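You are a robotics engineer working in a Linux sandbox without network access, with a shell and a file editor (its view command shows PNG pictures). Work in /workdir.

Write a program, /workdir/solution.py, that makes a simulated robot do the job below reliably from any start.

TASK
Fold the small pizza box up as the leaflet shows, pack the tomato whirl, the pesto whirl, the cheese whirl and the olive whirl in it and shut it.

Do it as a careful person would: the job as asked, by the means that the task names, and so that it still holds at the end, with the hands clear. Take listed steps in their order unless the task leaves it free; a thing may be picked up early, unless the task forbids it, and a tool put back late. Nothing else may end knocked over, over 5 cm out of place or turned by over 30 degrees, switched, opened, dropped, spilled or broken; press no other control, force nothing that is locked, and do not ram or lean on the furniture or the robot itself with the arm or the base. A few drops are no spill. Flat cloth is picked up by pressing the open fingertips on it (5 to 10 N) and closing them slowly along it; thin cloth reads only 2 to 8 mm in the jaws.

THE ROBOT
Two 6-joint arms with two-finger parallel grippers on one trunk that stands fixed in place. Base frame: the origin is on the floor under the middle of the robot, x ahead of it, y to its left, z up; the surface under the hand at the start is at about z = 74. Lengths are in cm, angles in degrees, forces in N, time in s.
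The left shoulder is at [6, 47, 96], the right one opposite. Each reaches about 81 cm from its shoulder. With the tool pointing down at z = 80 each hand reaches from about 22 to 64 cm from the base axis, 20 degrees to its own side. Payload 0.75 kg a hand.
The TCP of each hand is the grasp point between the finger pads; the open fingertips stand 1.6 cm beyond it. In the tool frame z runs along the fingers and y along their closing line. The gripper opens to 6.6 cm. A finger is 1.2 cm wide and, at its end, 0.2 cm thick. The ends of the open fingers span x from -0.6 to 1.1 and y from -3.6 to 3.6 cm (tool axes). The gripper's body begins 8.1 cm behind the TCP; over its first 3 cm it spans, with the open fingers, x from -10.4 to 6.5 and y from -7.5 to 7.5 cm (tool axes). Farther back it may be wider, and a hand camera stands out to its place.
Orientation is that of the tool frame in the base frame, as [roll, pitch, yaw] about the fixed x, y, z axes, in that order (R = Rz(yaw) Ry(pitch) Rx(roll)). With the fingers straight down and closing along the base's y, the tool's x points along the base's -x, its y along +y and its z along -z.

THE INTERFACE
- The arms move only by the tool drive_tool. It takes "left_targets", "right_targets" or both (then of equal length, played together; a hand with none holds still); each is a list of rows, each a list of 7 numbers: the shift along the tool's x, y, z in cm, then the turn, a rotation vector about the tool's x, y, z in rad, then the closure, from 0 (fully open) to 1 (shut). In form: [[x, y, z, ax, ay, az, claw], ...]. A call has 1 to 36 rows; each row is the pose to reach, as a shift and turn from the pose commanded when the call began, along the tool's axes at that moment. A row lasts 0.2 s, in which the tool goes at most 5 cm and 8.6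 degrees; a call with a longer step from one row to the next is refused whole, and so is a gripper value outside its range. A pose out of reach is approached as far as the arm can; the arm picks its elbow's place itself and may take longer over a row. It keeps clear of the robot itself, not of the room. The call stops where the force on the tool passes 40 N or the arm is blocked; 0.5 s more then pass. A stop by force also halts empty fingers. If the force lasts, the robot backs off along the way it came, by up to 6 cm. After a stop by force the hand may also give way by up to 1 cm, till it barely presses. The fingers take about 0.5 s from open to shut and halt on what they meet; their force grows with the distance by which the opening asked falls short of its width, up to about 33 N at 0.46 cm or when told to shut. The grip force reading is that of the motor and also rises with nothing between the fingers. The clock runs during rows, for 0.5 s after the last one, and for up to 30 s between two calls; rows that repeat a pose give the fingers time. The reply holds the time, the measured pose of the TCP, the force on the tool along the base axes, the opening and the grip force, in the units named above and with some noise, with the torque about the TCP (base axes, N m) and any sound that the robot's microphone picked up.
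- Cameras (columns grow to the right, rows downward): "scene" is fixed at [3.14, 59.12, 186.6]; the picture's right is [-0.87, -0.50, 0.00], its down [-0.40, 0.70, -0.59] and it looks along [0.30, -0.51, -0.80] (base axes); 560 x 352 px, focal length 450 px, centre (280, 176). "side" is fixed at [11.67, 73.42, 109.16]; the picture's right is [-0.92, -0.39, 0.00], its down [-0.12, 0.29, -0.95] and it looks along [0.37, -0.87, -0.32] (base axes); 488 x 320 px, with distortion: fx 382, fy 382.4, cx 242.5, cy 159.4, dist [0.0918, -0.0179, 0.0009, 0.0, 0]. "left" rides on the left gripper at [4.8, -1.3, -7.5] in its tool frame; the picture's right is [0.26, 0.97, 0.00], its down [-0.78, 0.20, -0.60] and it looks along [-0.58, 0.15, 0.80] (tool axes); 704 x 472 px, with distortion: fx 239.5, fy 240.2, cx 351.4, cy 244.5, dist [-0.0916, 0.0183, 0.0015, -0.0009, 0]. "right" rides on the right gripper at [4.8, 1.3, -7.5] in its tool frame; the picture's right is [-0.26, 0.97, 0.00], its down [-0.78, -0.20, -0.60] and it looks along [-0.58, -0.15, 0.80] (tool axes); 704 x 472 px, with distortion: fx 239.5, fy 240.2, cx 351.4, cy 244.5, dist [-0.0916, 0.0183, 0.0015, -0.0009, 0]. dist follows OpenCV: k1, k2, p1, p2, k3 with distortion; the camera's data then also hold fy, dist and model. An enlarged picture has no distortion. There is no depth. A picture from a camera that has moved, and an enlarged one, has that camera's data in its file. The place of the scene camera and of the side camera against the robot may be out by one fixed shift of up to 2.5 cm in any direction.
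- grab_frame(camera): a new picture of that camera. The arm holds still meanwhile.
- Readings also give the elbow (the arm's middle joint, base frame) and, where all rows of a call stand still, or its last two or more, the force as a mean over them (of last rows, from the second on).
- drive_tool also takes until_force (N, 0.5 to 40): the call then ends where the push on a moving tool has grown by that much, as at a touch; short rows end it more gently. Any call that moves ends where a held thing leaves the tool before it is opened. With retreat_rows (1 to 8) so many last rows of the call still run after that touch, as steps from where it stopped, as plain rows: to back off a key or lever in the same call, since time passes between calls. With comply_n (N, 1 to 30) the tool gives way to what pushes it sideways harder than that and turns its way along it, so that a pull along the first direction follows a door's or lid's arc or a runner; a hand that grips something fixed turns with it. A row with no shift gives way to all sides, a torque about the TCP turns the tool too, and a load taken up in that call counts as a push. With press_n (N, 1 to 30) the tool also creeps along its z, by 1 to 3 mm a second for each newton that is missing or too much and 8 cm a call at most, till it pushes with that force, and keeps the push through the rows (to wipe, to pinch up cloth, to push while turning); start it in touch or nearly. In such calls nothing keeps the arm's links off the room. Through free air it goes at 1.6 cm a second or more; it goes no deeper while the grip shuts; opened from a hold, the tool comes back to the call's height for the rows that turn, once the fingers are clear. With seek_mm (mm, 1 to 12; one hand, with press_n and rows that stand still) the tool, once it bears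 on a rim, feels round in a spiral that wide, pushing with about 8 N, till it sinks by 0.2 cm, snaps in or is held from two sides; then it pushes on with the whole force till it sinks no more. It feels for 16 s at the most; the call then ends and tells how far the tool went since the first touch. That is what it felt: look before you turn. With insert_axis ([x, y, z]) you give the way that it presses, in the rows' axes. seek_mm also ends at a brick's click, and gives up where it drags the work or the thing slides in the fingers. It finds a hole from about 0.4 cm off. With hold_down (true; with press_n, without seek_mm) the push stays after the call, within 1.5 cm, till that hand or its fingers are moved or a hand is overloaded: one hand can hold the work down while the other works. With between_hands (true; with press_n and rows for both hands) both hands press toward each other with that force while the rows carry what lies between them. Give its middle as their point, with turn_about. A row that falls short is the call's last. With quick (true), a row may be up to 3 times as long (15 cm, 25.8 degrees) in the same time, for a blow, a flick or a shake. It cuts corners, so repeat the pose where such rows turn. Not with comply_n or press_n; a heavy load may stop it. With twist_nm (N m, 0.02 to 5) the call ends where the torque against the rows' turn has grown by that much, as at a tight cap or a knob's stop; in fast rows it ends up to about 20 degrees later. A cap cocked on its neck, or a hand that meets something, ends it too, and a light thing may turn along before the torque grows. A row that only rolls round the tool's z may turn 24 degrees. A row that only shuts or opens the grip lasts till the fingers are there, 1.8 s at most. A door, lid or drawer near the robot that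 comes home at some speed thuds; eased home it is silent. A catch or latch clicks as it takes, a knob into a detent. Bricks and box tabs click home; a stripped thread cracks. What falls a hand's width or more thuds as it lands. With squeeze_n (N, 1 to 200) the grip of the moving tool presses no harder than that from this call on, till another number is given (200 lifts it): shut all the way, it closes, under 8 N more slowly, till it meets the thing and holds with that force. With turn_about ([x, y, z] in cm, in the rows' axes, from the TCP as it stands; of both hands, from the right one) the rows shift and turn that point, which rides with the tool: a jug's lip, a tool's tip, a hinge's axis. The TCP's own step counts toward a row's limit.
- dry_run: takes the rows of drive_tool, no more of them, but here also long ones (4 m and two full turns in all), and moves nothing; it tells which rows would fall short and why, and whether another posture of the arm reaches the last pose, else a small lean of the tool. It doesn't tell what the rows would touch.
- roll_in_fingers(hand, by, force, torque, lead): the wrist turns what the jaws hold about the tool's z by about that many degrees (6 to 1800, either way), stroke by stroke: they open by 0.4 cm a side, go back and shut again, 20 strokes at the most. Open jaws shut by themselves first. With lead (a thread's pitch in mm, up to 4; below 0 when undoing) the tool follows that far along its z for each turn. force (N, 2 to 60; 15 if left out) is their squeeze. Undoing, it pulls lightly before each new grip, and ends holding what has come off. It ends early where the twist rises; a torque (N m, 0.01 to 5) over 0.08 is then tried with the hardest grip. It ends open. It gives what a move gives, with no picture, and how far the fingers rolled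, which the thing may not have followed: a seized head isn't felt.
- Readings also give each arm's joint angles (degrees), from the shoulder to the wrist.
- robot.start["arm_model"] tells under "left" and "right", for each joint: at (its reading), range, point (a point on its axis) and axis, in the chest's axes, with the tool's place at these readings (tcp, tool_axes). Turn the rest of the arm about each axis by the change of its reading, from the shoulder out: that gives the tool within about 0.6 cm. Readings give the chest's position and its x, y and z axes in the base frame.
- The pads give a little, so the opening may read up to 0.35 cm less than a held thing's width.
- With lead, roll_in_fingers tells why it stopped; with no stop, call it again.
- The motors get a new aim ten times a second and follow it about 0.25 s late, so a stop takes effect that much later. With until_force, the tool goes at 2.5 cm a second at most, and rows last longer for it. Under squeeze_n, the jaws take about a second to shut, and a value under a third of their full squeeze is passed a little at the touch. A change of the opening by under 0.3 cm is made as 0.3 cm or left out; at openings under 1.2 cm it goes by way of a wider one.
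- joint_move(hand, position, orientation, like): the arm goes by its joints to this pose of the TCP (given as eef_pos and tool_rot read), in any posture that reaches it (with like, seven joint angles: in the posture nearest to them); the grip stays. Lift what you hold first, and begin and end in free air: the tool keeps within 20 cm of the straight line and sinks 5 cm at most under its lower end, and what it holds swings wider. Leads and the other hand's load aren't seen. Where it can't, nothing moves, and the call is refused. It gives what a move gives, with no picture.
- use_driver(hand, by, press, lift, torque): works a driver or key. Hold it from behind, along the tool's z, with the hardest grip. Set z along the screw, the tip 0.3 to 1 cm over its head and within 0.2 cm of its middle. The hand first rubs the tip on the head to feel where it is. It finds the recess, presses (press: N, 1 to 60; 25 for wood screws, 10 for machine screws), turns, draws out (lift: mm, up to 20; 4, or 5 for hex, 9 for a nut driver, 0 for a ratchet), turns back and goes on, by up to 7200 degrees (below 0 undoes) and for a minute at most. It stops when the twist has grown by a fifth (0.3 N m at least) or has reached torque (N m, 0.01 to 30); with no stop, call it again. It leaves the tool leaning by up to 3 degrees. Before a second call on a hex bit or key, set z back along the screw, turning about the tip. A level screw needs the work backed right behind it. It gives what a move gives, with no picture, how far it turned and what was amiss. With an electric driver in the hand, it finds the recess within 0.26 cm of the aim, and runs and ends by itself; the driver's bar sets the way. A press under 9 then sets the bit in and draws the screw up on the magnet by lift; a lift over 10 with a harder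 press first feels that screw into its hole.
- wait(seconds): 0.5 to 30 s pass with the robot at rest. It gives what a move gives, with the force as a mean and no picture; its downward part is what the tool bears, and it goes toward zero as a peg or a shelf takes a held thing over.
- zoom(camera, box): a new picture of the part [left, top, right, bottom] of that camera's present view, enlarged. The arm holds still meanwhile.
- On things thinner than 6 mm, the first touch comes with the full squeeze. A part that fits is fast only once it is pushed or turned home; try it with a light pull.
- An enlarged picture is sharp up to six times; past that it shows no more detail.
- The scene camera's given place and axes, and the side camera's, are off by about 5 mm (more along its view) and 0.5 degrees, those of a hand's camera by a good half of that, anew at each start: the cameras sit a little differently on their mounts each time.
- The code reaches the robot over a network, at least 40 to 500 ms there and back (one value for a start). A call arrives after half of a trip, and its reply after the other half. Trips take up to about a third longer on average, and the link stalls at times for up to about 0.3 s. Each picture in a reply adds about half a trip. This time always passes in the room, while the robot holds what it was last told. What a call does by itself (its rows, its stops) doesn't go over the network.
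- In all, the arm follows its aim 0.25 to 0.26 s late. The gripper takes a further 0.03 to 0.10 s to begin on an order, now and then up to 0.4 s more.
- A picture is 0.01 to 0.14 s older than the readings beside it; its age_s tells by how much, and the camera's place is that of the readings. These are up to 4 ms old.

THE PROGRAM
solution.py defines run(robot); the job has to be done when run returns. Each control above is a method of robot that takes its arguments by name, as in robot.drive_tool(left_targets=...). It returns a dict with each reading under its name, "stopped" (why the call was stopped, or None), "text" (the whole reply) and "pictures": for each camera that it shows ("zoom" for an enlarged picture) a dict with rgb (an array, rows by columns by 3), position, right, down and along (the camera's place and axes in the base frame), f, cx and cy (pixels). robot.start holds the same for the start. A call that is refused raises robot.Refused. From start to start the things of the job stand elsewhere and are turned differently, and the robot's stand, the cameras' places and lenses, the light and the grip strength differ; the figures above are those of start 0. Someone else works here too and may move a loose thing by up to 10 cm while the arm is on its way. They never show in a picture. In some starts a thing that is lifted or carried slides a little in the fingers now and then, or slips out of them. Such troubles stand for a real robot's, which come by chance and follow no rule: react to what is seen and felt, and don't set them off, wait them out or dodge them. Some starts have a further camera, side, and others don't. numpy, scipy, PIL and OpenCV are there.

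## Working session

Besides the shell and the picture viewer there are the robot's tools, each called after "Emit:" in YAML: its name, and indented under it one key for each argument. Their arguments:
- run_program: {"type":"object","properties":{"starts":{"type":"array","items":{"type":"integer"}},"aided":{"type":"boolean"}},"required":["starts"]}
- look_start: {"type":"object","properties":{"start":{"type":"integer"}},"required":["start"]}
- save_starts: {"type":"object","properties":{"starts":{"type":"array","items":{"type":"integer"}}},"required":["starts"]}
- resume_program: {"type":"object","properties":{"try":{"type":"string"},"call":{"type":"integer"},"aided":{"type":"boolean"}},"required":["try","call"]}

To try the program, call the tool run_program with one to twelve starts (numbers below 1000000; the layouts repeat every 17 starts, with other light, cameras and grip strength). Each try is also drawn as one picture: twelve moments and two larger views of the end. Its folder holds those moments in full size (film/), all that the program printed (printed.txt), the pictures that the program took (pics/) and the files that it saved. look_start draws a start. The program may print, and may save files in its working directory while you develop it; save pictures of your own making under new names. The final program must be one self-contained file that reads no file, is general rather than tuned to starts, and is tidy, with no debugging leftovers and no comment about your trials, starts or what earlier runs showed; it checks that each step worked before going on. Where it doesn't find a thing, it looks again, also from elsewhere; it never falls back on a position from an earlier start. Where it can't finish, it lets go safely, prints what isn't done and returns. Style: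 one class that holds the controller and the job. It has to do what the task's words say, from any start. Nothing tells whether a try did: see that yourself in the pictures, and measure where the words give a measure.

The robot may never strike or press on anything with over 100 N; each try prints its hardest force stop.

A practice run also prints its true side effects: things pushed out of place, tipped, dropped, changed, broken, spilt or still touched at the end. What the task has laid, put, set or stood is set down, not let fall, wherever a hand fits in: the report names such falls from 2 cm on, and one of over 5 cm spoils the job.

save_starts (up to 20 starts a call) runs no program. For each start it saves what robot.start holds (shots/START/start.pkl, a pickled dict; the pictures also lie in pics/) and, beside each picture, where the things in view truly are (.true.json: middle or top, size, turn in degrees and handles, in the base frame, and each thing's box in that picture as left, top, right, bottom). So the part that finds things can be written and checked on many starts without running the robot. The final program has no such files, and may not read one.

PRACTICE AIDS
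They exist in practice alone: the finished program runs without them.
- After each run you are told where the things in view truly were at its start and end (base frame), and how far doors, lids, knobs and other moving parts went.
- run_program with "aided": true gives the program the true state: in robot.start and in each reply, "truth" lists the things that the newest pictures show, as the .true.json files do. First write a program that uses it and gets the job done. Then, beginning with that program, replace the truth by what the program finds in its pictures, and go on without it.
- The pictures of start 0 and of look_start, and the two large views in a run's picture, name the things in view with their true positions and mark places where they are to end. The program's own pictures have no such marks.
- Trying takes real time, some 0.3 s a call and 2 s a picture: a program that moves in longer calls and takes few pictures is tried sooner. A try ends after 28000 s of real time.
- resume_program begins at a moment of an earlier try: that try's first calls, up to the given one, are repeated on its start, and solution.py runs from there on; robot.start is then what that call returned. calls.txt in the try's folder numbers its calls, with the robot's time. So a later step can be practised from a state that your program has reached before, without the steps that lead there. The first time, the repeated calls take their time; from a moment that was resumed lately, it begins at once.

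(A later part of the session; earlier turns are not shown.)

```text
truly, parts that move: small pizza box back wall turns from 90 (shut) to 0 (open) degrees: -0 at the start, -0.7 to 90.6 on the way, 88.5 at the end; small pizza box right back ear turns from 90 (shut) to 0 (open) degrees: 0 at the start, -10.5 to 172 on the way, 96.8 at the end; small pizza box left back ear turns from 90 (shut) to 0 (open) degrees: 0 at the start, -3.6 to 172 on the way, 91.5 at the end; small pizza box right side turns from 90 (shut) to 0 (open) degrees: -0 at the start, -0 to 140.1 on the way, 89.8 at the end; small pizza box lid turns from 90 (shut) to 0 (open) degrees: 0 at the start, -1.1 to 93.2 on the way, 93.2 at the end; small pizza box left side turns from 90 (shut) to 0 (open) degrees: -0 at the start, -0 to 136.6 on the way, 89.6 at the end; small pizza box right lid wing turns from 90 (shut) to 0 (open) degrees: 0 at the start, 0 to 165.1 on the way, 88 at the end; small pizza box lid flap turns from 90 (shut) to 0 (open) degrees: 0 at the start, 0 to 124.8 on the way, 86.8 at the end
The box is packed and shut.

start 215: the program ran to its end; ended at 1481 s after 731 calls; force stops 2, the hardest at 44 N; side effects: none; picture: runs/103_start215/film.png
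truly, at the start (base frame, cm): small pizza box middle [49.6, 9.8, 74.1], turned 175.0 degrees; tomato whirl middle [29.5, -34.1, 75.5], turned -92.0 degrees; small pizza box inside top [49.5, 9.6, 74.3], turned 175.0 degrees; pesto whirl middle [29.2, -42.7, 75.5], turned -22.0 degrees; cheese whirl middle [38.1, -34.4, 75.5], turned 48.0 degrees; olive whirl middle [37.8, -43.0, 75.5], turned 118.0 degrees; small pizza box right back ear middle [38.0, -0.5, 74.1], turned to 0.0 degrees (shut 90.0, open 0.0); small baking tray middle [33.7, -38.5, 74.5], turned -92.0 degrees; small pizza box right side middle [38.9, 10.7, 74.1], turned to -0.0 degrees (shut 90.0, open 0.0); small pizza box back wall middle [48.6, -1.4, 74.1], turned to -0.0 degrees (shut 90.0, open 0.0); small pizza box right lid wing middle [38.0, -11.6, 74.1], turned to 0.0 degrees (shut 90.0, open 0.0); small pizza box lid middle [47.7, -12.1, 74.1], turned to 0.0 degrees (shut 90.0, open 0.0); small pizza box lid flap middle [46.9, -22.3, 74.1], turned to 0.0 degrees (shut 90.0, open 0.0); small pizza box right front ear middle [39.8, 21.9, 74.1], turned to -0.0 degrees (shut 90.0, open 0.0); small pizza box front wall middle [50.5, 21.0, 74.1], turned to -0.0 degrees (shut 90.0, open 0.0); small pizza box left back ear middle [59.3, -2.3, 74.1], turned to 0.0 degrees (shut 90.0, open 0.0)
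truly, at the end (base frame, cm): small pizza box middle [35.1, 6.3, 74.1], turned -179.0 degrees; tomato whirl middle [33.0, 3.9, 75.4], turned -46.0 degrees; small pizza box inside top [35.1, 6.1, 74.3], turned -179.0 degrees; pesto whirl middle [39.6, 3.9, 75.4], turned -22.0 degrees; olive whirl middle [39.4, 10.4, 75.4], turned 113.0 degrees; small baking tray middle [34.1, -39.3, 74.5], turned -92.0 degrees; small pizza box wall top middle [34.9, 14.6, 79.3], turned to 85.4 degrees (shut 90.0, open 0.0); small pizza box front wall middle [34.9, 15.0, 76.7], turned to 89.5 degrees (shut 90.0, open 0.0); small pizza box inner wall middle [34.9, 14.2, 76.8], turned to 93.7 degrees (shut 90.0, open 0.0); small pizza box right front ear middle [29.7, 14.5, 76.7], turned to 89.6 degrees (shut 90.0, open 0.0); small pizza box left front ear middle [40.2, 14.7, 76.7], turned to 89.6 degrees (shut 90.0, open 0.0); small pizza box lid flap middle [34.9, 13.8, 76.5], turned to 86.7 degrees (shut 90.0, open 0.0); small pizza box back wall middle [35.2, -2.4, 76.7], turned to 89.0 degrees (shut 90.0, open 0.0); small pizza box right back ear middle [29.9, -2.0, 76.7], turned to 92.4 degrees (shut 90.0, open 0.0); small pizza box lid middle [35.1, 5.7, 78.9], turned to 93.3 degrees (shut 90.0, open 0.0); small pizza box left back ear middle [40.5, -1.8, 76.7], turned to 92.5 degrees (shut 90.0, open 0.0)
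truly, parts that move: small pizza box right back ear turns from 90 (shut) to 0 (open) degrees: 0 at the start, -8.7 to 172 on the way, 92.4 at the end; small pizza box right side turns from 90 (shut) to 0 (open) degrees: -0 at the start, -0 to 139.2 on the way, 89.6 at the end; small pizza box back wall turns from 90 (shut) to 0 (open) degrees: -0 at the start, -0.4 to 90.7 on the way, 89 at the end; small pizza box right lid wing turns from 90 (shut) to 0 (open) degrees: 0 at the start, 0 to 161.4 on the way, 88 at the end; small pizza box lid turns from 90 (shut) to 0 (open) degrees: 0 at the start, -0.1 to 93.3 on the way, 93.3 at the end; small pizza box lid flap turns from 90 (shut) to 0 (open) degrees: 0 at the start, 0 to 114.6 on the way, 86.7 at the end; small pizza box right front ear turns from 90 (shut) to 0 (open) degrees: -0 at the start, -8.8 to 146.7 on the way, 89.6 at the end; small pizza box front wall turns from 90 (shut) to 0 (open) degrees: -0 at the start, -0 to 90.5 on the way, 89.5 at the end
The box is packed and shut.

start 216: the program ran to its end; ended at 1418 s after 765 calls; force stops 2, the hardest at 40 N; side effects: none; picture: runs/103_start216/film.png
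truly, at the start (base frame, cm): small pizza box middle [49.4, 20.4, 74.1], turned 172.0 degrees; tomato whirl middle [40.5, -30.3, 75.5], turned -88.0 degrees; small pizza box inside top [49.4, 20.2, 74.3], turned 172.0 degrees; pesto whirl middle [40.7, -38.9, 75.5], turned -18.0 degrees; cheese whirl middle [49.1, -30.0, 75.5], turned 52.0 degrees; olive whirl middle [49.3, -38.6, 75.5], turned 122.0 degrees; small pizza box right lid wing middle [36.6, -0.2, 74.1], turned to 0.0 degrees (shut 90.0, open 0.0); small pizza box right back ear middle [37.2, 10.9, 74.1], turned to 0.0 degrees (shut 90.0, open 0.0); small pizza box lid middle [46.2, -1.3, 74.1], turned to 0.0 degrees (shut 90.0, open 0.0); small pizza box lid flap middle [44.7, -11.5, 74.1], turned to 0.0 degrees (shut 90.0, open 0.0); small pizza box back wall middle [47.8, 9.2, 74.1], turned to -0.0 degrees (shut 90.0, open 0.0); small pizza box right side middle [38.8, 21.9, 74.1], turned to -0.0 degrees (shut 90.0, open 0.0); small pizza box left lid wing middle [55.7, -3.1, 74.1], turned to 0.0 degrees (shut 90.0, open 0.0); small baking tray middle [44.9, -34.4, 74.5], turned -88.0 degrees; small pizza box left back ear middle [58.4, 7.7, 74.1], turned to 0.0 degrees (shut 90.0, open 0.0); small pizza box right front ear middle [40.5, 33.0, 74.1], turned to -0.0 degrees (shut 90.0, open 0.0)
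truly, at the end (base frame, cm): small pizza box middle [37.5, 7.3, 74.1], turned -180.0 degrees; tomato whirl middle [35.7, 5.1, 75.4], turned -41.0 degrees; small pizza box inside top [37.5, 7.1, 74.3], turned -180.0 degrees; pesto whirl middle [41.9, 5.1, 75.4], turned -18.0 degrees; cheese whirl middle [35.8, 11.3, 75.4], turned 60.0 degrees; olive whirl middle [42.1, 11.5, 75.4], turned 125.0 degrees; small pizza box wall top middle [37.5, 15.6, 79.3], turned to 84.5 degrees (shut 90.0, open 0.0); small baking tray middle [44.9, -34.4, 74.5], turned -88.0 degrees; small pizza box front wall middle [37.5, 16.0, 76.7], turned to 89.5 degrees (shut 90.0, open 0.0); small pizza box right front ear middle [32.2, 15.6, 76.7], turned to 89.6 degrees (shut 90.0, open 0.0); small pizza box inner wall middle [37.5, 15.3, 76.8], turned to 94.7 degrees (shut 90.0, open 0.0); small pizza box lid flap middle [37.5, 14.9, 76.5], turned to 87.9 degrees (shut 90.0, open 0.0); small pizza box left front ear middle [42.7, 15.7, 76.7], turned to 89.6 degrees (shut 90.0, open 0.0); small pizza box lid middle [37.5, 6.8, 78.9], turned to 92.3 degrees (shut 90.0, open 0.0); small pizza box right back ear middle [32.3, -1.1, 76.7], turned to 89.8 degrees (shut 90.0, open 0.0); small pizza box back wall middle [37.6, -1.4, 76.7], turned to 90.0 degrees (shut 90.0, open 0.0)
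truly, parts that move: small pizza box right lid wing turns from 90 (shut) to 0 (open) degrees: 0 at the start, 0 to 171.6 on the way, 90.3 at the end; small pizza box right back ear turns from 90 (shut) to 0 (open) degrees: 0 at the start, -8.2 to 172 on the way, 89.8 at the end; small pizza box lid turns from 90 (shut) to 0 (open) degrees: 0 at the start, -1.1 to 92.3 on the way, 92.3 at the end; small pizza box lid flap turns from 90 (shut) to 0 (open) degrees: 0 at the start, 0 to 122.9 on the way, 87.9 at the end; small pizza box back wall turns from 90 (shut) to 0 (open) degrees: -0 at the start, -0.3 to 90.5 on the way, 90 at the end; small pizza box right side turns from 90 (shut) to 0 (open) degrees: -0 at the start, -0 to 138.7 on the way, 89.5 at the end; small pizza box left lid wing turns from 90 (shut) to 0 (open) degrees: 0 at the start, 0 to 172 on the way, 93 at the end; small pizza box left back ear turns from 90 (shut) to 0 (open) degrees: 0 at the start, -15.2 to 172 on the way, 89.6 at the end
The box is packed and shut.

start 217: the program ran to its end; ended at 1479 s after 816 calls; force stops 0; side effects: none; picture: runs/103_start217/film.png
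truly, at the start (base frame, cm): small pizza box middle [33.2, 10.9, 74.1], turned -160.0 degrees; tomato whirl middle [32.8, -33.2, 75.5], turned -116.0 degrees; small pizza box inside top [33.2, 10.8, 74.3], turned -160.0 degrees; pesto whirl middle [28.9, -40.9, 75.5], turned -46.0 degrees; cheese whirl middle [40.5, -37.0, 75.5], turned 24.0 degrees; olive whirl middle [36.6, -44.7, 75.5], turned 94.0 degrees; small pizza box right back ear middle [26.9, -3.2, 74.1], turned to 0.0 degrees (shut 90.0, open 0.0); small pizza box right lid wing middle [31.5, -13.3, 74.1], turned to 0.0 degrees (shut 90.0, open 0.0); small pizza box back wall middle [37.0, 0.4, 74.1], turned to -0.0 degrees (shut 90.0, open 0.0); small pizza box lid middle [40.6, -9.7, 74.1], turned to 0.0 degrees (shut 90.0, open 0.0); small pizza box right side middle [23.1, 7.3, 74.1], turned to 0.0 degrees (shut 90.0, open 0.0); small pizza box left back ear middle [47.0, 4.0, 74.1], turned to 0.0 degrees (shut 90.0, open 0.0); small baking tray middle [34.7, -38.9, 74.5], turned -116.0 degrees; small pizza box left lid wing middle [49.8, -6.8, 74.1], turned to 0.0 degrees (shut 90.0, open 0.0); small pizza box lid flap middle [44.0, -19.3, 74.1], turned to 0.0 degrees (shut 90.0, open 0.0); small pizza box left side middle [43.3, 14.5, 74.1], turned to -0.0 degrees (shut 90.0, open 0.0)
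truly, at the end (base frame, cm): small pizza box middle [35.5, 6.6, 74.1], turned 180.0 degrees; tomato whirl middle [33.7, 4.1, 75.4], turned -74.0 degrees; small pizza box inside top [35.5, 6.5, 74.3], turned 180.0 degrees; pesto whirl middle [40.2, 3.9, 75.4], turned -51.0 degrees; cheese whirl middle [33.4, 10.8, 75.4], turned 23.0 degrees; olive whirl middle [40.5, 11.0, 75.4], turned 90.0 degrees; small baking tray middle [34.7, -38.9, 74.5], turned -116.0 degrees; small pizza box wall top middle [35.5, 15.0, 79.3], turned to 85.1 degrees (shut 90.0, open 0.0); small pizza box front wall middle [35.5, 15.3, 76.7], turned to 89.5 degrees (shut 90.0, open 0.0); small pizza box inner wall middle [35.5, 14.6, 76.8], turned to 94.1 degrees (shut 90.0, open 0.0); small pizza box right front ear middle [30.3, 15.0, 76.7], turned to 89.6 degrees (shut 90.0, open 0.0); small pizza box left front ear middle [40.8, 15.0, 76.7], turned to 89.6 degrees (shut 90.0, open 0.0); small pizza box lid flap middle [35.5, 14.2, 76.5], turned to 86.0 degrees (shut 90.0, open 0.0); small pizza box back wall middle [35.5, -2.1, 76.7], turned to 88.2 degrees (shut 90.0, open 0.0); small pizza box right back ear middle [30.2, -1.7, 76.7], turned to 90.1 degrees (shut 90.0, open 0.0); small pizza box left back ear middle [40.8, -1.5, 76.7], turned to 94.3 degrees (shut 90.0, open 0.0)
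truly, parts that move: small pizza box right back ear turns from 90 (shut) to 0 (open) degrees: 0 at the start, -9.7 to 172 on the way, 90.1 at the end; small pizza box right lid wing turns from 90 (shut) to 0 (open) degrees: 0 at the start, 0 to 172 on the way, 89 at the end; small pizza box back wall turns from 90 (shut) to 0 (open) degrees: -0 at the start, -1 to 90.6 on the way, 88.2 at the end; small pizza box lid turns from 90 (shut) to 0 (open) degrees: 0 at the start, -0.8 to 93.9 on the way, 93.9 at the end; small pizza box right side turns from 90 (shut) to 0 (open) degrees: 0 at the start, 0 to 139.9 on the way, 89.6 at the end; small pizza box left back ear turns from 90 (shut) to 0 (open) degrees: 0 at the start, -9.1 to 172 on the way, 94.3 at the end; small pizza box left lid wing turns from 90 (shut) to 0 (open) degrees: 0 at the start, 0 to 172 on the way, 89.7 at the end; small pizza box lid flap turns from 90 (shut) to 0 (open) degrees: 0 at the start, 0 to 123.9 on the way, 86 at the end
The box is packed and shut.

start 218: the program ran to its end; ended at 1421 s after 828 calls; force stops 1, the hardest at 40 N; side effects: none; picture: runs/103_start218/film.png
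truly, at the start (base frame, cm): small pizza box middle [33.1, 11.2, 74.1], turned 161.0 degrees; tomato whirl middle [28.0, -39.0, 75.5], turned -93.0 degrees; small pizza box inside top [33.1, 11.1, 74.3], turned 161.0 degrees; pesto whirl middle [27.6, -47.5, 75.5], turned -23.0 degrees; cheese whirl middle [36.6, -39.4, 75.5], turned 47.0 degrees; olive whirl middle [36.2, -48.0, 75.5], turned 117.0 degrees; small pizza box lid middle [26.0, -9.5, 74.1], turned to 0.0 degrees (shut 90.0, open 0.0); small pizza box back wall middle [29.5, 0.6, 74.1], turned to -0.0 degrees (shut 90.0, open 0.0); small pizza box left lid wing middle [35.0, -12.9, 74.1], turned to 0.0 degrees (shut 90.0, open 0.0); small pizza box left back ear middle [39.6, -2.8, 74.1], turned to 0.0 degrees (shut 90.0, open 0.0); small pizza box right lid wing middle [16.7, -6.6, 74.1], turned to 0.0 degrees (shut 90.0, open 0.0); small pizza box right back ear middle [19.4, 4.2, 74.1], turned to 0.0 degrees (shut 90.0, open 0.0); small pizza box lid flap middle [22.7, -19.2, 74.1], turned to 0.0 degrees (shut 90.0, open 0.0); small baking tray middle [32.1, -43.5, 74.5], turned -93.0 degrees; small pizza box left side middle [43.3, 7.8, 74.1], turned to -0.0 degrees (shut 90.0, open 0.0); small pizza box right side middle [23.0, 14.7, 74.1], turned to -0.0 degrees (shut 90.0, open 0.0)
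truly, at the end (base frame, cm): small pizza box middle [34.4, 6.2, 74.1], turned 180.0 degrees; tomato whirl middle [32.4, 3.9, 75.4], turned -98.0 degrees; small pizza box inside top [34.4, 6.1, 74.3], turned 180.0 degrees; pesto whirl middle [38.6, 4.0, 75.4], turned -53.0 degrees; cheese whirl middle [32.7, 10.1, 75.4], turned 48.0 degrees; olive whirl middle [39.1, 10.4, 75.4], turned 120.0 degrees; small pizza box wall top middle [34.5, 14.6, 79.3], turned to 85.3 degrees (shut 90.0, open 0.0); small pizza box front wall middle [34.5, 14.9, 76.7], turned to 89.5 degrees (shut 90.0, open 0.0); small baking tray middle [32.1, -43.5, 74.5], turned -93.0 degrees; small pizza box inner wall middle [34.5, 14.2, 76.8], turned to 93.9 degrees (shut 90.0, open 0.0); small pizza box right front ear middle [29.2, 14.6, 76.7], turned to 89.6 degrees (shut 90.0, open 0.0); small pizza box left front ear middle [39.7, 14.6, 76.7], turned to 89.6 degrees (shut 90.0, open 0.0); small pizza box lid flap middle [34.5, 13.8, 76.6], turned to 86.5 degrees (shut 90.0, open 0.0); small pizza box back wall middle [34.4, -2.5, 76.7], turned to 88.5 degrees (shut 90.0, open 0.0); small pizza box right back ear middle [29.1, -2.0, 76.7], turned to 91.2 degrees (shut 90.0, open 0.0); small pizza box lid middle [34.4, 5.6, 79.0], turned to 93.4 degrees (shut 90.0, open 0.0)
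truly, parts that move: small pizza box lid turns from 90 (shut) to 0 (open) degrees: 0 at the start, -1.1 to 93.4 on the way, 93.4 at the end; small pizza box back wall turns from 90 (shut) to 0 (open) degrees: -0 at the start, -1.3 to 90.6 on the way, 88.5 at the end; small pizza box left lid wing turns from 90 (shut) to 0 (open) degrees: 0 at the start, 0 to 171.7 on the way, 91.2 at the end; small pizza box left back ear turns from 90 (shut) to 0 (open) degrees: 0 at the start, -8.2 to 172 on the way, 92.1 at the end; small pizza box right lid wing turns from 90 (shut) to 0 (open) degrees: 0 at the start, 0 to 168.6 on the way, 88 at the end; small pizza box right back ear turns from 90 (shut) to 0 (open) degrees: 0 at the start, -6.1 to 172 on the way, 91.2 at the end; small pizza box lid flap turns from 90 (shut) to 0 (open) degrees: 0 at the start, 0 to 125.2 on the way, 86.5 at the end; small pizza box left side turns from 90 (shut) to 0 (open) degrees: -0 at the start, -0 to 139.1 on the way, 89.6 at the end
The box is packed and shut.

start 219: the program ran to its end; ended at 1330 s after 741 calls; force stops 1, the hardest at 44 N; side effects: none; picture: runs/103_start219/film.png
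truly, at the start (base frame, cm): small pizza box middle [31.0, 19.3, 74.1], turned -108.0 degrees; tomato whirl middle [56.8, -17.4, 75.5], turned -50.0 degrees; small pizza box inside top [31.1, 19.3, 74.3], turned -108.0 degrees; pesto whirl middle [62.4, -23.9, 75.5], turned 20.0 degrees; cheese whirl middle [63.4, -11.8, 75.5], turned 90.0 degrees; olive whirl middle [68.9, -18.4, 75.5], turned 160.0 degrees; small pizza box right side middle [27.7, 9.1, 74.1], turned to -0.0 degrees (shut 90.0, open 0.0); small pizza box back wall middle [41.7, 15.9, 74.1], turned to -0.0 degrees (shut 90.0, open 0.0); small pizza box right back ear middle [38.3, 5.7, 74.1], turned to 0.0 degrees (shut 90.0, open 0.0); small baking tray middle [62.9, -17.9, 74.5], turned -50.0 degrees; small pizza box front wall middle [20.3, 22.7, 74.1], turned to -0.0 degrees (shut 90.0, open 0.0); small pizza box right front ear middle [17.0, 12.6, 74.1], turned to -0.0 degrees (shut 90.0, open 0.0); small pizza box left side middle [34.3, 29.5, 74.1], turned to -0.0 degrees (shut 90.0, open 0.0); small pizza box left back ear middle [44.9, 26.1, 74.1], turned to 0.0 degrees (shut 90.0, open 0.0); small pizza box wall top middle [17.5, 23.6, 74.1], turned to -0.0 degrees (shut 90.0, open 0.0); small pizza box lid middle [51.8, 12.6, 74.1], turned to 0.0 degrees (shut 90.0, open 0.0)
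truly, at the end (base frame, cm): small pizza box middle [35.0, 6.4, 74.1], turned 180.0 degrees; tomato whirl middle [32.9, 4.3, 75.4], turned -48.0 degrees; small pizza box inside top [35.0, 6.3, 74.3], turned 180.0 degrees; pesto whirl middle [38.9, 3.9, 75.4], turned 12.0 degrees; cheese whirl middle [33.4, 10.1, 75.4], turned 87.0 degrees; olive whirl middle [39.7, 11.1, 75.4], turned 165.0 degrees; small pizza box wall top middle [35.1, 14.8, 79.3], turned to 85.9 degrees (shut 90.0, open 0.0); small pizza box front wall middle [35.1, 15.1, 76.7], turned to 89.5 degrees (shut 90.0, open 0.0); small pizza box inner wall middle [35.1, 14.4, 76.8], turned to 93.3 degrees (shut 90.0, open 0.0); small pizza box right front ear middle [29.8, 14.8, 76.7], turned to 89.6 degrees (shut 90.0, open 0.0); small pizza box left front ear middle [40.3, 14.7, 76.7], turned to 89.6 degrees (shut 90.0, open 0.0); small pizza box lid flap middle [35.1, 14.0, 76.5], turned to 86.9 degrees (shut 90.0, open 0.0); small pizza box back wall middle [35.0, -2.3, 76.7], turned to 89.0 degrees (shut 90.0, open 0.0); small pizza box right back ear middle [29.7, -1.8, 76.7], turned to 91.8 degrees (shut 90.0, open 0.0); small pizza box lid middle [35.0, 5.8, 78.9], turned to 93.1 degrees (shut 90.0, open 0.0); small pizza box left back ear middle [40.3, -1.8, 76.7], turned to 92.0 degrees (shut 90.0, open 0.0)
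truly, parts that move: small pizza box right side turns from 90 (shut) to 0 (open) degrees: -0 at the start, -0 to 136.2 on the way, 89.6 at the end; small pizza box back wall turns from 90 (shut) to 0 (open) degrees: -0 at the start, -3.3 to 90.6 on the way, 89 at the end; small pizza box right back ear turns from 90 (shut) to 0 (open) degrees: 0 at the start, -2.6 to 172 on the way, 91.8 at the end; small pizza box front wall turns from 90 (shut) to 0 (open) degrees: -0 at the start, -0 to 90.6 on the way, 89.5 at the end; small pizza box right front ear turns from 90 (shut) to 0 (open) degrees: -0 at the start, -2.6 to 149.8 on the way, 89.6 at the end; small pizza box left side turns from 90 (shut) to 0 (open) degrees: -0 at the start, -0 to 138.7 on the way, 89.6 at the end; small pizza box left back ear turns from 90 (shut) to 0 (open) degrees: 0 at the start, -7.2 to 172 on the way, 92 at the end; small pizza box wall top turns from 90 (shut) to 0 (open) degrees: -0 at the start, -0.1 to 97 on the way, 85.9 at the end
The box is packed and shut.

start 220: the program ran to its end; ended at 1480 s after 815 calls; force stops 2, the hardest at 40 N; side effects: none; picture: runs/103_start220/film.png
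truly, at the start (base frame, cm): small pizza box middle [35.6, 9.7, 74.1], turned 173.0 degrees; tomato whirl middle [31.8, -39.0, 75.5], turned -69.0 degrees; small pizza box inside top [35.6, 9.5, 74.3], turned 173.0 degrees; pesto whirl middle [34.8, -47.0, 75.5], turned 1.0 degrees; cheese whirl middle [39.8, -35.9, 75.5], turned 71.0 degrees; olive whirl middle [42.9, -44.0, 75.5], turned 141.0 degrees; small pizza box back wall middle [34.2, -1.5, 74.1], turned to -0.0 degrees (shut 90.0, open 0.0); small pizza box right back ear middle [23.6, -0.1, 74.1], turned to 0.0 degrees (shut 90.0, open 0.0); small pizza box lid middle [32.8, -12.1, 74.1], turned to 0.0 degrees (shut 90.0, open 0.0); small pizza box right lid wing middle [23.2, -11.2, 74.1], turned to 0.0 degrees (shut 90.0, open 0.0); small baking tray middle [37.3, -41.5, 74.5], turned -69.0 degrees; small pizza box right side middle [24.9, 11.0, 74.1], turned to -0.0 degrees (shut 90.0, open 0.0); small pizza box left back ear middle [44.8, -2.8, 74.1], turned to 0.0 degrees (shut 90.0, open 0.0); small pizza box left lid wing middle [42.4, -13.6, 74.1], turned to 0.0 degrees (shut 90.0, open 0.0); small pizza box lid flap middle [31.6, -22.2, 74.1], turned to 0.0 degrees (shut 90.0, open 0.0); small pizza box left side middle [46.2, 8.3, 74.1], turned to -0.0 degrees (shut 90.0, open 0.0)
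truly, at the end (base frame, cm): small pizza box middle [35.1, 5.8, 74.1], turned 179.0 degrees; tomato whirl middle [33.1, 3.5, 75.4], turned -76.0 degrees; small pizza box inside top [35.1, 5.7, 74.3], turned 179.0 degrees; pesto whirl middle [39.2, 3.4, 75.4], turned -4.0 degrees; cheese whirl middle [33.3, 9.7, 75.4], turned 84.0 degrees; olive whirl middle [40.0, 9.8, 75.4], turned 135.0 degrees; small pizza box wall top middle [35.3, 14.2, 79.3], turned to 86.8 degrees (shut 90.0, open 0.0); small baking tray middle [37.4, -41.5, 74.5], turned -70.0 degrees; small pizza box front wall middle [35.3, 14.5, 76.7], turned to 89.4 degrees (shut 90.0, open 0.0); small pizza box right front ear middle [30.1, 14.3, 76.7], turned to 89.6 degrees (shut 90.0, open 0.0); small pizza box inner wall middle [35.3, 13.8, 76.8], turned to 92.4 degrees (shut 90.0, open 0.0); small pizza box left front ear middle [40.5, 14.1, 76.7], turned to 89.6 degrees (shut 90.0, open 0.0); small pizza box lid flap middle [35.3, 13.4, 76.5], turned to 85.6 degrees (shut 90.0, open 0.0); small pizza box back wall middle [35.0, -2.9, 76.7], turned to 88.1 degrees (shut 90.0, open 0.0); small pizza box right back ear middle [29.7, -2.4, 76.7], turned to 89.6 degrees (shut 90.0, open 0.0); small pizza box left back ear middle [40.3, -2.6, 76.7], turned to 89.6 degrees (shut 90.0, open 0.0)
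truly, parts that move: small pizza box back wall turns from 90 (shut) to 0 (open) degrees: -0 at the start, -0.7 to 90.6 on the way, 88.1 at the end; small pizza box right back ear turns from 90 (shut) to 0 (open) degrees: 0 at the start, -8.9 to 172 on the way, 89.6 at the end; small pizza box lid turns from 90 (shut) to 0 (open) degrees: 0 at the start, -0.1 to 94.2 on the way, 94.2 at the end; small pizza box right lid wing turns from 90 (shut) to 0 (open) degrees: 0 at the start, 0 to 172 on the way, 89.1 at the end; small pizza box right side turns from 90 (shut) to 0 (open) degrees: -0 at the start, -0 to 138.4 on the way, 89.6 at the end; small pizza box left back ear turns from 90 (shut) to 0 (open) degrees: 0 at the start, -16.9 to 172 on the way, 89.6 at the end; small pizza box left lid wing turns from 90 (shut) to 0 (open) degrees: 0 at the start, 0 to 171.1 on the way, 88.8 at the end; small pizza box lid flap turns from 90 (shut) to 0 (open) degrees: 0 at the start, 0 to 124 on the way, 85.6 at the end
The box is packed and shut.

start 221: the program ran to its end; ended at 1535 s after 816 calls; force stops 3, the hardest at 40 N; side effects: none; picture: runs/103_start221/film.png
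truly, at the start (base frame, cm): small pizza box middle [33.2, 11.5, 74.1], turned -151.0 degrees; tomato whirl middle [46.4, -33.0, 75.5], turned -70.0 degrees; small pizza box inside top [33.3, 11.3, 74.3], turned -151.0 degrees; pesto whirl middle [49.4, -41.1, 75.5], turned 0.0 degrees; cheese whirl middle [54.5, -30.1, 75.5], turned 70.0 degrees; olive whirl middle [57.4, -38.1, 75.5], turned 140.0 degrees; small pizza box back wall middle [38.7, 1.7, 74.1], turned to -0.0 degrees (shut 90.0, open 0.0); small pizza box right back ear middle [29.3, -3.5, 74.1], turned to 0.0 degrees (shut 90.0, open 0.0); small baking tray middle [51.9, -35.6, 74.5], turned -70.0 degrees; small pizza box right side middle [23.8, 6.3, 74.1], turned to -0.0 degrees (shut 90.0, open 0.0); small pizza box lid middle [43.9, -7.6, 74.1], turned to 0.0 degrees (shut 90.0, open 0.0); small pizza box left back ear middle [48.0, 7.0, 74.1], turned to 0.0 degrees (shut 90.0, open 0.0); small pizza box lid flap middle [48.9, -16.6, 74.1], turned to 0.0 degrees (shut 90.0, open 0.0); small pizza box right lid wing middle [35.6, -12.7, 74.1], turned to 0.0 degrees (shut 90.0, open 0.0); small pizza box left side middle [42.5, 16.7, 74.1], turned to -0.0 degrees (shut 90.0, open 0.0); small pizza box left lid wing middle [52.5, -3.2, 74.1], turned to 0.0 degrees (shut 90.0, open 0.0)
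truly, at the end (base frame, cm): small pizza box middle [34.7, 6.3, 74.1], turned -179.0 degrees; tomato whirl middle [32.8, 3.5, 75.4], turned -79.0 degrees; small pizza box inside top [34.7, 6.2, 74.3], turned -179.0 degrees; pesto whirl middle [39.3, 4.0, 75.4], turned -6.0 degrees; cheese whirl middle [32.9, 10.1, 75.4], turned 67.0 degrees; olive whirl middle [39.3, 10.7, 75.4], turned 148.0 degrees; small pizza box wall top middle [34.5, 14.7, 79.3], turned to 85.7 degrees (shut 90.0, open 0.0); small pizza box front wall middle [34.5, 15.0, 76.7], turned to 89.5 degrees (shut 90.0, open 0.0); small pizza box inner wall middle [34.5, 14.3, 76.8], turned to 93.5 degrees (shut 90.0, open 0.0); small pizza box right front ear middle [29.2, 14.6, 76.7], turned to 89.6 degrees (shut 90.0, open 0.0); small pizza box left front ear middle [39.7, 14.8, 76.7], turned to 89.6 degrees (shut 90.0, open 0.0); small pizza box lid flap middle [34.5, 13.9, 76.5], turned to 85.8 degrees (shut 90.0, open 0.0); small baking tray middle [51.9, -35.6, 74.5], turned -70.0 degrees; small pizza box back wall middle [34.9, -2.4, 76.7], turned to 88.3 degrees (shut 90.0, open 0.0); small pizza box right back ear middle [29.5, -2.1, 76.7], turned to 90.4 degrees (shut 90.0, open 0.0); small pizza box left back ear middle [40.2, -1.8, 76.7], turned to 90.4 degrees (shut 90.0, open 0.0)
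truly, parts that move: small pizza box back wall turns from 90 (shut) to 0 (open) degrees: -0 at the start, -4.3 to 90.6 on the way, 88.3 at the end; small pizza box right back ear turns from 90 (shut) to 0 (open) degrees: 0 at the start, -9.3 to 172 on the way, 90.4 at the end; small pizza box right side turns from 90 (shut) to 0 (open) degrees: -0 at the start, -0 to 138.6 on the way, 89.6 at the end; small pizza box lid turns from 90 (shut) to 0 (open) degrees: 0 at the start, -1.2 to 94.1 on the way, 94.1 at the end; small pizza box left back ear turns from 90 (shut) to 0 (open) degrees: 0 at the start, -6.6 to 172 on the way, 90.4 at the end; small pizza box lid flap turns from 90 (shut) to 0 (open) degrees: 0 at the start, 0 to 121.2 on the way, 85.8 at the end; small pizza box right lid wing turns from 90 (shut) to 0 (open) degrees: 0 at the start, 0 to 168.5 on the way, 89.7 at the end; small pizza box left side turns from 90 (shut) to 0 (open) degrees: -0 at the start, -0 to 138.2 on the way, 89.6 at the end
The box is packed and shut.

start 222: the program ran to its end; ended at 1358 s after 750 calls; force stops 0; side effects: none; picture: runs/103_start222/film.png
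truly, at the start (base frame, cm): small pizza box middle [41.1, 13.0, 74.1], turned 175.0 degrees; tomato whirl middle [48.4, -27.9, 75.5], turned -99.0 degrees; small pizza box inside top [41.0, 12.9, 74.3], turned 175.0 degrees; pesto whirl middle [47.1, -36.4, 75.5], turned -29.0 degrees; cheese whirl middle [56.9, -29.2, 75.5], turned 41.0 degrees; olive whirl middle [55.6, -37.7, 75.5], turned 111.0 degrees; small pizza box back wall middle [40.2, 1.9, 74.1], turned to -0.0 degrees (shut 90.0, open 0.0); small pizza box right back ear middle [29.5, 2.7, 74.1], turned to 0.0 degrees (shut 90.0, open 0.0); small baking tray middle [52.0, -32.8, 74.5], turned -99.0 degrees; small pizza box right side middle [30.4, 13.9, 74.1], turned to -0.0 degrees (shut 90.0, open 0.0); small pizza box lid flap middle [38.5, -19.0, 74.1], turned to 0.0 degrees (shut 90.0, open 0.0); small pizza box lid middle [39.3, -8.8, 74.1], turned to 0.0 degrees (shut 90.0, open 0.0); small pizza box right lid wing middle [29.6, -8.4, 74.1], turned to 0.0 degrees (shut 90.0, open 0.0); small pizza box left back ear middle [50.8, 1.1, 74.1], turned to 0.0 degrees (shut 90.0, open 0.0); small pizza box left side middle [51.7, 12.2, 74.1], turned to -0.0 degrees (shut 90.0, open 0.0); small pizza box left lid wing middle [49.0, -9.9, 74.1], turned to 0.0 degrees (shut 90.0, open 0.0)
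truly, at the end (base frame, cm): small pizza box middle [37.4, 9.4, 74.1], turned 179.0 degrees; tomato whirl middle [35.5, 6.9, 75.4], turned -94.0 degrees; small pizza box inside top [37.4, 9.3, 74.3], turned 179.0 degrees; pesto whirl middle [41.9, 6.7, 75.4], turned -29.0 degrees; cheese whirl middle [35.7, 13.0, 75.4], turned 50.0 degrees; olive whirl middle [41.9, 13.3, 75.4], turned 116.0 degrees; small pizza box wall top middle [37.6, 17.8, 79.3], turned to 83.0 degrees (shut 90.0, open 0.0); small pizza box right front ear middle [32.4, 17.9, 76.7], turned to 89.6 degrees (shut 90.0, open 0.0); small pizza box front wall middle [37.6, 18.1, 76.7], turned to 89.5 degrees (shut 90.0, open 0.0); small pizza box inner wall middle [37.6, 17.4, 76.8], turned to 96.2 degrees (shut 90.0, open 0.0); small pizza box lid flap middle [37.6, 17.0, 76.5], turned to 86.4 degrees (shut 90.0, open 0.0); small pizza box left front ear middle [42.8, 17.7, 76.7], turned to 89.6 degrees (shut 90.0, open 0.0); small pizza box lid middle [37.4, 8.8, 78.9], turned to 93.5 degrees (shut 90.0, open 0.0); small baking tray middle [52.0, -32.8, 74.5], turned -99.0 degrees; small pizza box right side middle [29.3, 9.6, 76.7], turned to 89.8 degrees (shut 90.0, open 0.0); small pizza box right lid wing middle [29.8, 9.2, 76.9], turned to 90.4 degrees (shut 90.0, open 0.0)
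truly, parts that move: small pizza box back wall turns from 90 (shut) to 0 (open) degrees: -0 at the start, -0.8 to 90.6 on the way, 88.6 at the end; small pizza box right back ear turns from 90 (shut) to 0 (open) degrees: 0 at the start, -6.4 to 172 on the way, 95.2 at the end; small pizza box right side turns from 90 (shut) to 0 (open) degrees: -0 at the start, -0 to 137.7 on the way, 89.8 at the end; small pizza box lid flap turns from 90 (shut) to 0 (open) degrees: 0 at the start, 0 to 119.3 on the way, 86.4 at the end; small pizza box lid turns from 90 (shut) to 0 (open) degrees: 0 at the start, -0.1 to 93.5 on the way, 93.5 at the end; small pizza box right lid wing turns from 90 (shut) to 0 (open) degrees: 0 at the start, 0 to 172 on the way, 90.4 at the end; small pizza box left back ear turns from 90 (shut) to 0 (open) degrees: 0 at the start, -18.6 to 172 on the way, 90.4 at the end; small pizza box left side turns from 90 (shut) to 0 (open) degrees: -0 at the start, -0 to 143.4 on the way, 89.6 at the end
The box is packed and shut.

start 223: the program ran to its end; ended at 1041 s after 508 calls; force stops 0; side effects: none; picture: runs/103_start223/film.png
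truly, at the start (base frame, cm): small pizza box middle [53.0, 21.6, 74.1], turned 158.0 degrees; tomato whirl middle [44.3, -30.4, 75.5], turned -121.0 degrees; small pizza box inside top [52.9, 21.5, 74.3], turned 158.0 degrees; pesto whirl middle [39.8, -37.8, 75.5], turned -51.0 degrees; cheese whirl middle [51.6, -34.8, 75.5], turned 19.0 degrees; olive whirl middle [47.2, -42.2, 75.5], turned 89.0 degrees; small pizza box right lid wing middle [35.5, 4.8, 74.1], turned to 0.0 degrees (shut 90.0, open 0.0); small pizza box lid middle [44.6, 1.4, 74.1], turned to 0.0 degrees (shut 90.0, open 0.0); small pizza box lid flap middle [40.7, -8.1, 74.1], turned to 0.0 degrees (shut 90.0, open 0.0); small pizza box right back ear middle [38.8, 15.4, 74.1], turned to 0.0 degrees (shut 90.0, open 0.0); small baking tray middle [45.7, -36.3, 74.5], turned -121.0 degrees; small pizza box back wall middle [48.7, 11.3, 74.1], turned to -0.0 degrees (shut 90.0, open 0.0); small pizza box left lid wing middle [53.4, -2.6, 74.1], turned to 0.0 degrees (shut 90.0, open 0.0); small pizza box left back ear middle [58.6, 7.2, 74.1], turned to 0.0 degrees (shut 90.0, open 0.0); small pizza box right side middle [43.1, 25.7, 74.1], turned to -0.0 degrees (shut 90.0, open 0.0); small pizza box left side middle [62.9, 17.5, 74.1], turned to -0.0 degrees (shut 90.0, open 0.0)
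truly, at the end (base frame, cm): small pizza box middle [37.4, 18.4, 74.1], turned -179.0 degrees; tomato whirl middle [44.3, -30.4, 75.5], turned -121.0 degrees; small pizza box inside top [37.4, 18.2, 74.3], turned -179.0 degrees; pesto whirl middle [39.8, -37.8, 75.5], turned -51.0 degrees; cheese whirl middle [51.6, -34.8, 75.5], turned 19.0 degrees; olive whirl middle [47.2, -42.2, 75.5], turned 89.0 degrees; small pizza box right front ear middle [31.1, 27.3, 77.4], turned to 75.9 degrees (shut 90.0, open 0.0); small pizza box wall top middle [37.2, 31.8, 75.1], turned to 148.7 degrees (shut 90.0, open 0.0); small pizza box left front ear middle [43.5, 27.7, 77.4], turned to 72.0 degrees (shut 90.0, open 0.0); small pizza box inner wall middle [37.2, 29.0, 74.8], turned to 31.1 degrees (shut 90.0, open 0.0); small pizza box front wall middle [37.2, 29.6, 74.6], turned to 9.2 degrees (shut 90.0, open 0.0); small pizza box right side middle [28.5, 18.3, 76.6], turned to 73.9 degrees (shut 90.0, open 0.0); small pizza box lid flap middle [37.8, -13.8, 74.1], turned to 0.1 degrees (shut 90.0, open 0.0); small baking tray middle [45.7, -36.3, 74.5], turned -121.0 degrees; small pizza box left side middle [46.2, 18.5, 76.6], turned to 73.6 degrees (shut 90.0, open 0.0); small pizza box right back ear middle [31.2, 9.1, 77.4], turned to 72.5 degrees (shut 90.0, open 0.0)
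truly, parts that move: small pizza box right lid wing turns from 90 (shut) to 0 (open) degrees: 0 at the start, 0 to 0.2 on the way, 0.1 at the end; small pizza box lid turns from 90 (shut) to 0 (open) degrees: 0 at the start, -0.4 to 0.9 on the way, -0.4 at the end; small pizza box lid flap turns from 90 (shut) to 0 (open) degrees: 0 at the start, 0 to 0.1 on the way, 0.1 at the end; small pizza box right back ear turns from 90 (shut) to 0 (open) degrees: 0 at the start, -5.4 to 150.7 on the way, 72.5 at the end; small pizza box back wall turns from 90 (shut) to 0 (open) degrees: -0 at the start, -0.6 to 2.9 on the way, 0.3 at the end; small pizza box left lid wing turns from 90 (shut) to 0 (open) degrees: 0 at the start, 0 to 0.3 on the way, 0.2 at the end; small pizza box left back ear turns from 90 (shut) to 0 (open) degrees: 0 at the start, -15.7 to 152.8 on the way, 78.6 at the end; small pizza box right side turns from 90 (shut) to 0 (open) degrees: -0 at the start, -0 to 136.6 on the way, 73.9 at the end
Trying to roll the front wall in: the box isn't where it was expected.
Trying to roll the front wall in: the tabs aren't in their slots.
Trying to roll the front wall in: the tabs aren't in their slots.
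Trying to roll the front wall in: the box isn't where it was expected.
Trying to roll the front wall in: the box isn't where it was expected.
Trying to roll the front wall in: the box isn't where it was expected.
Not done: roll the front wall in; square the back ears; fold the wings; fold the flap; raise the back wall; pack the whirls; shut the lid.
```

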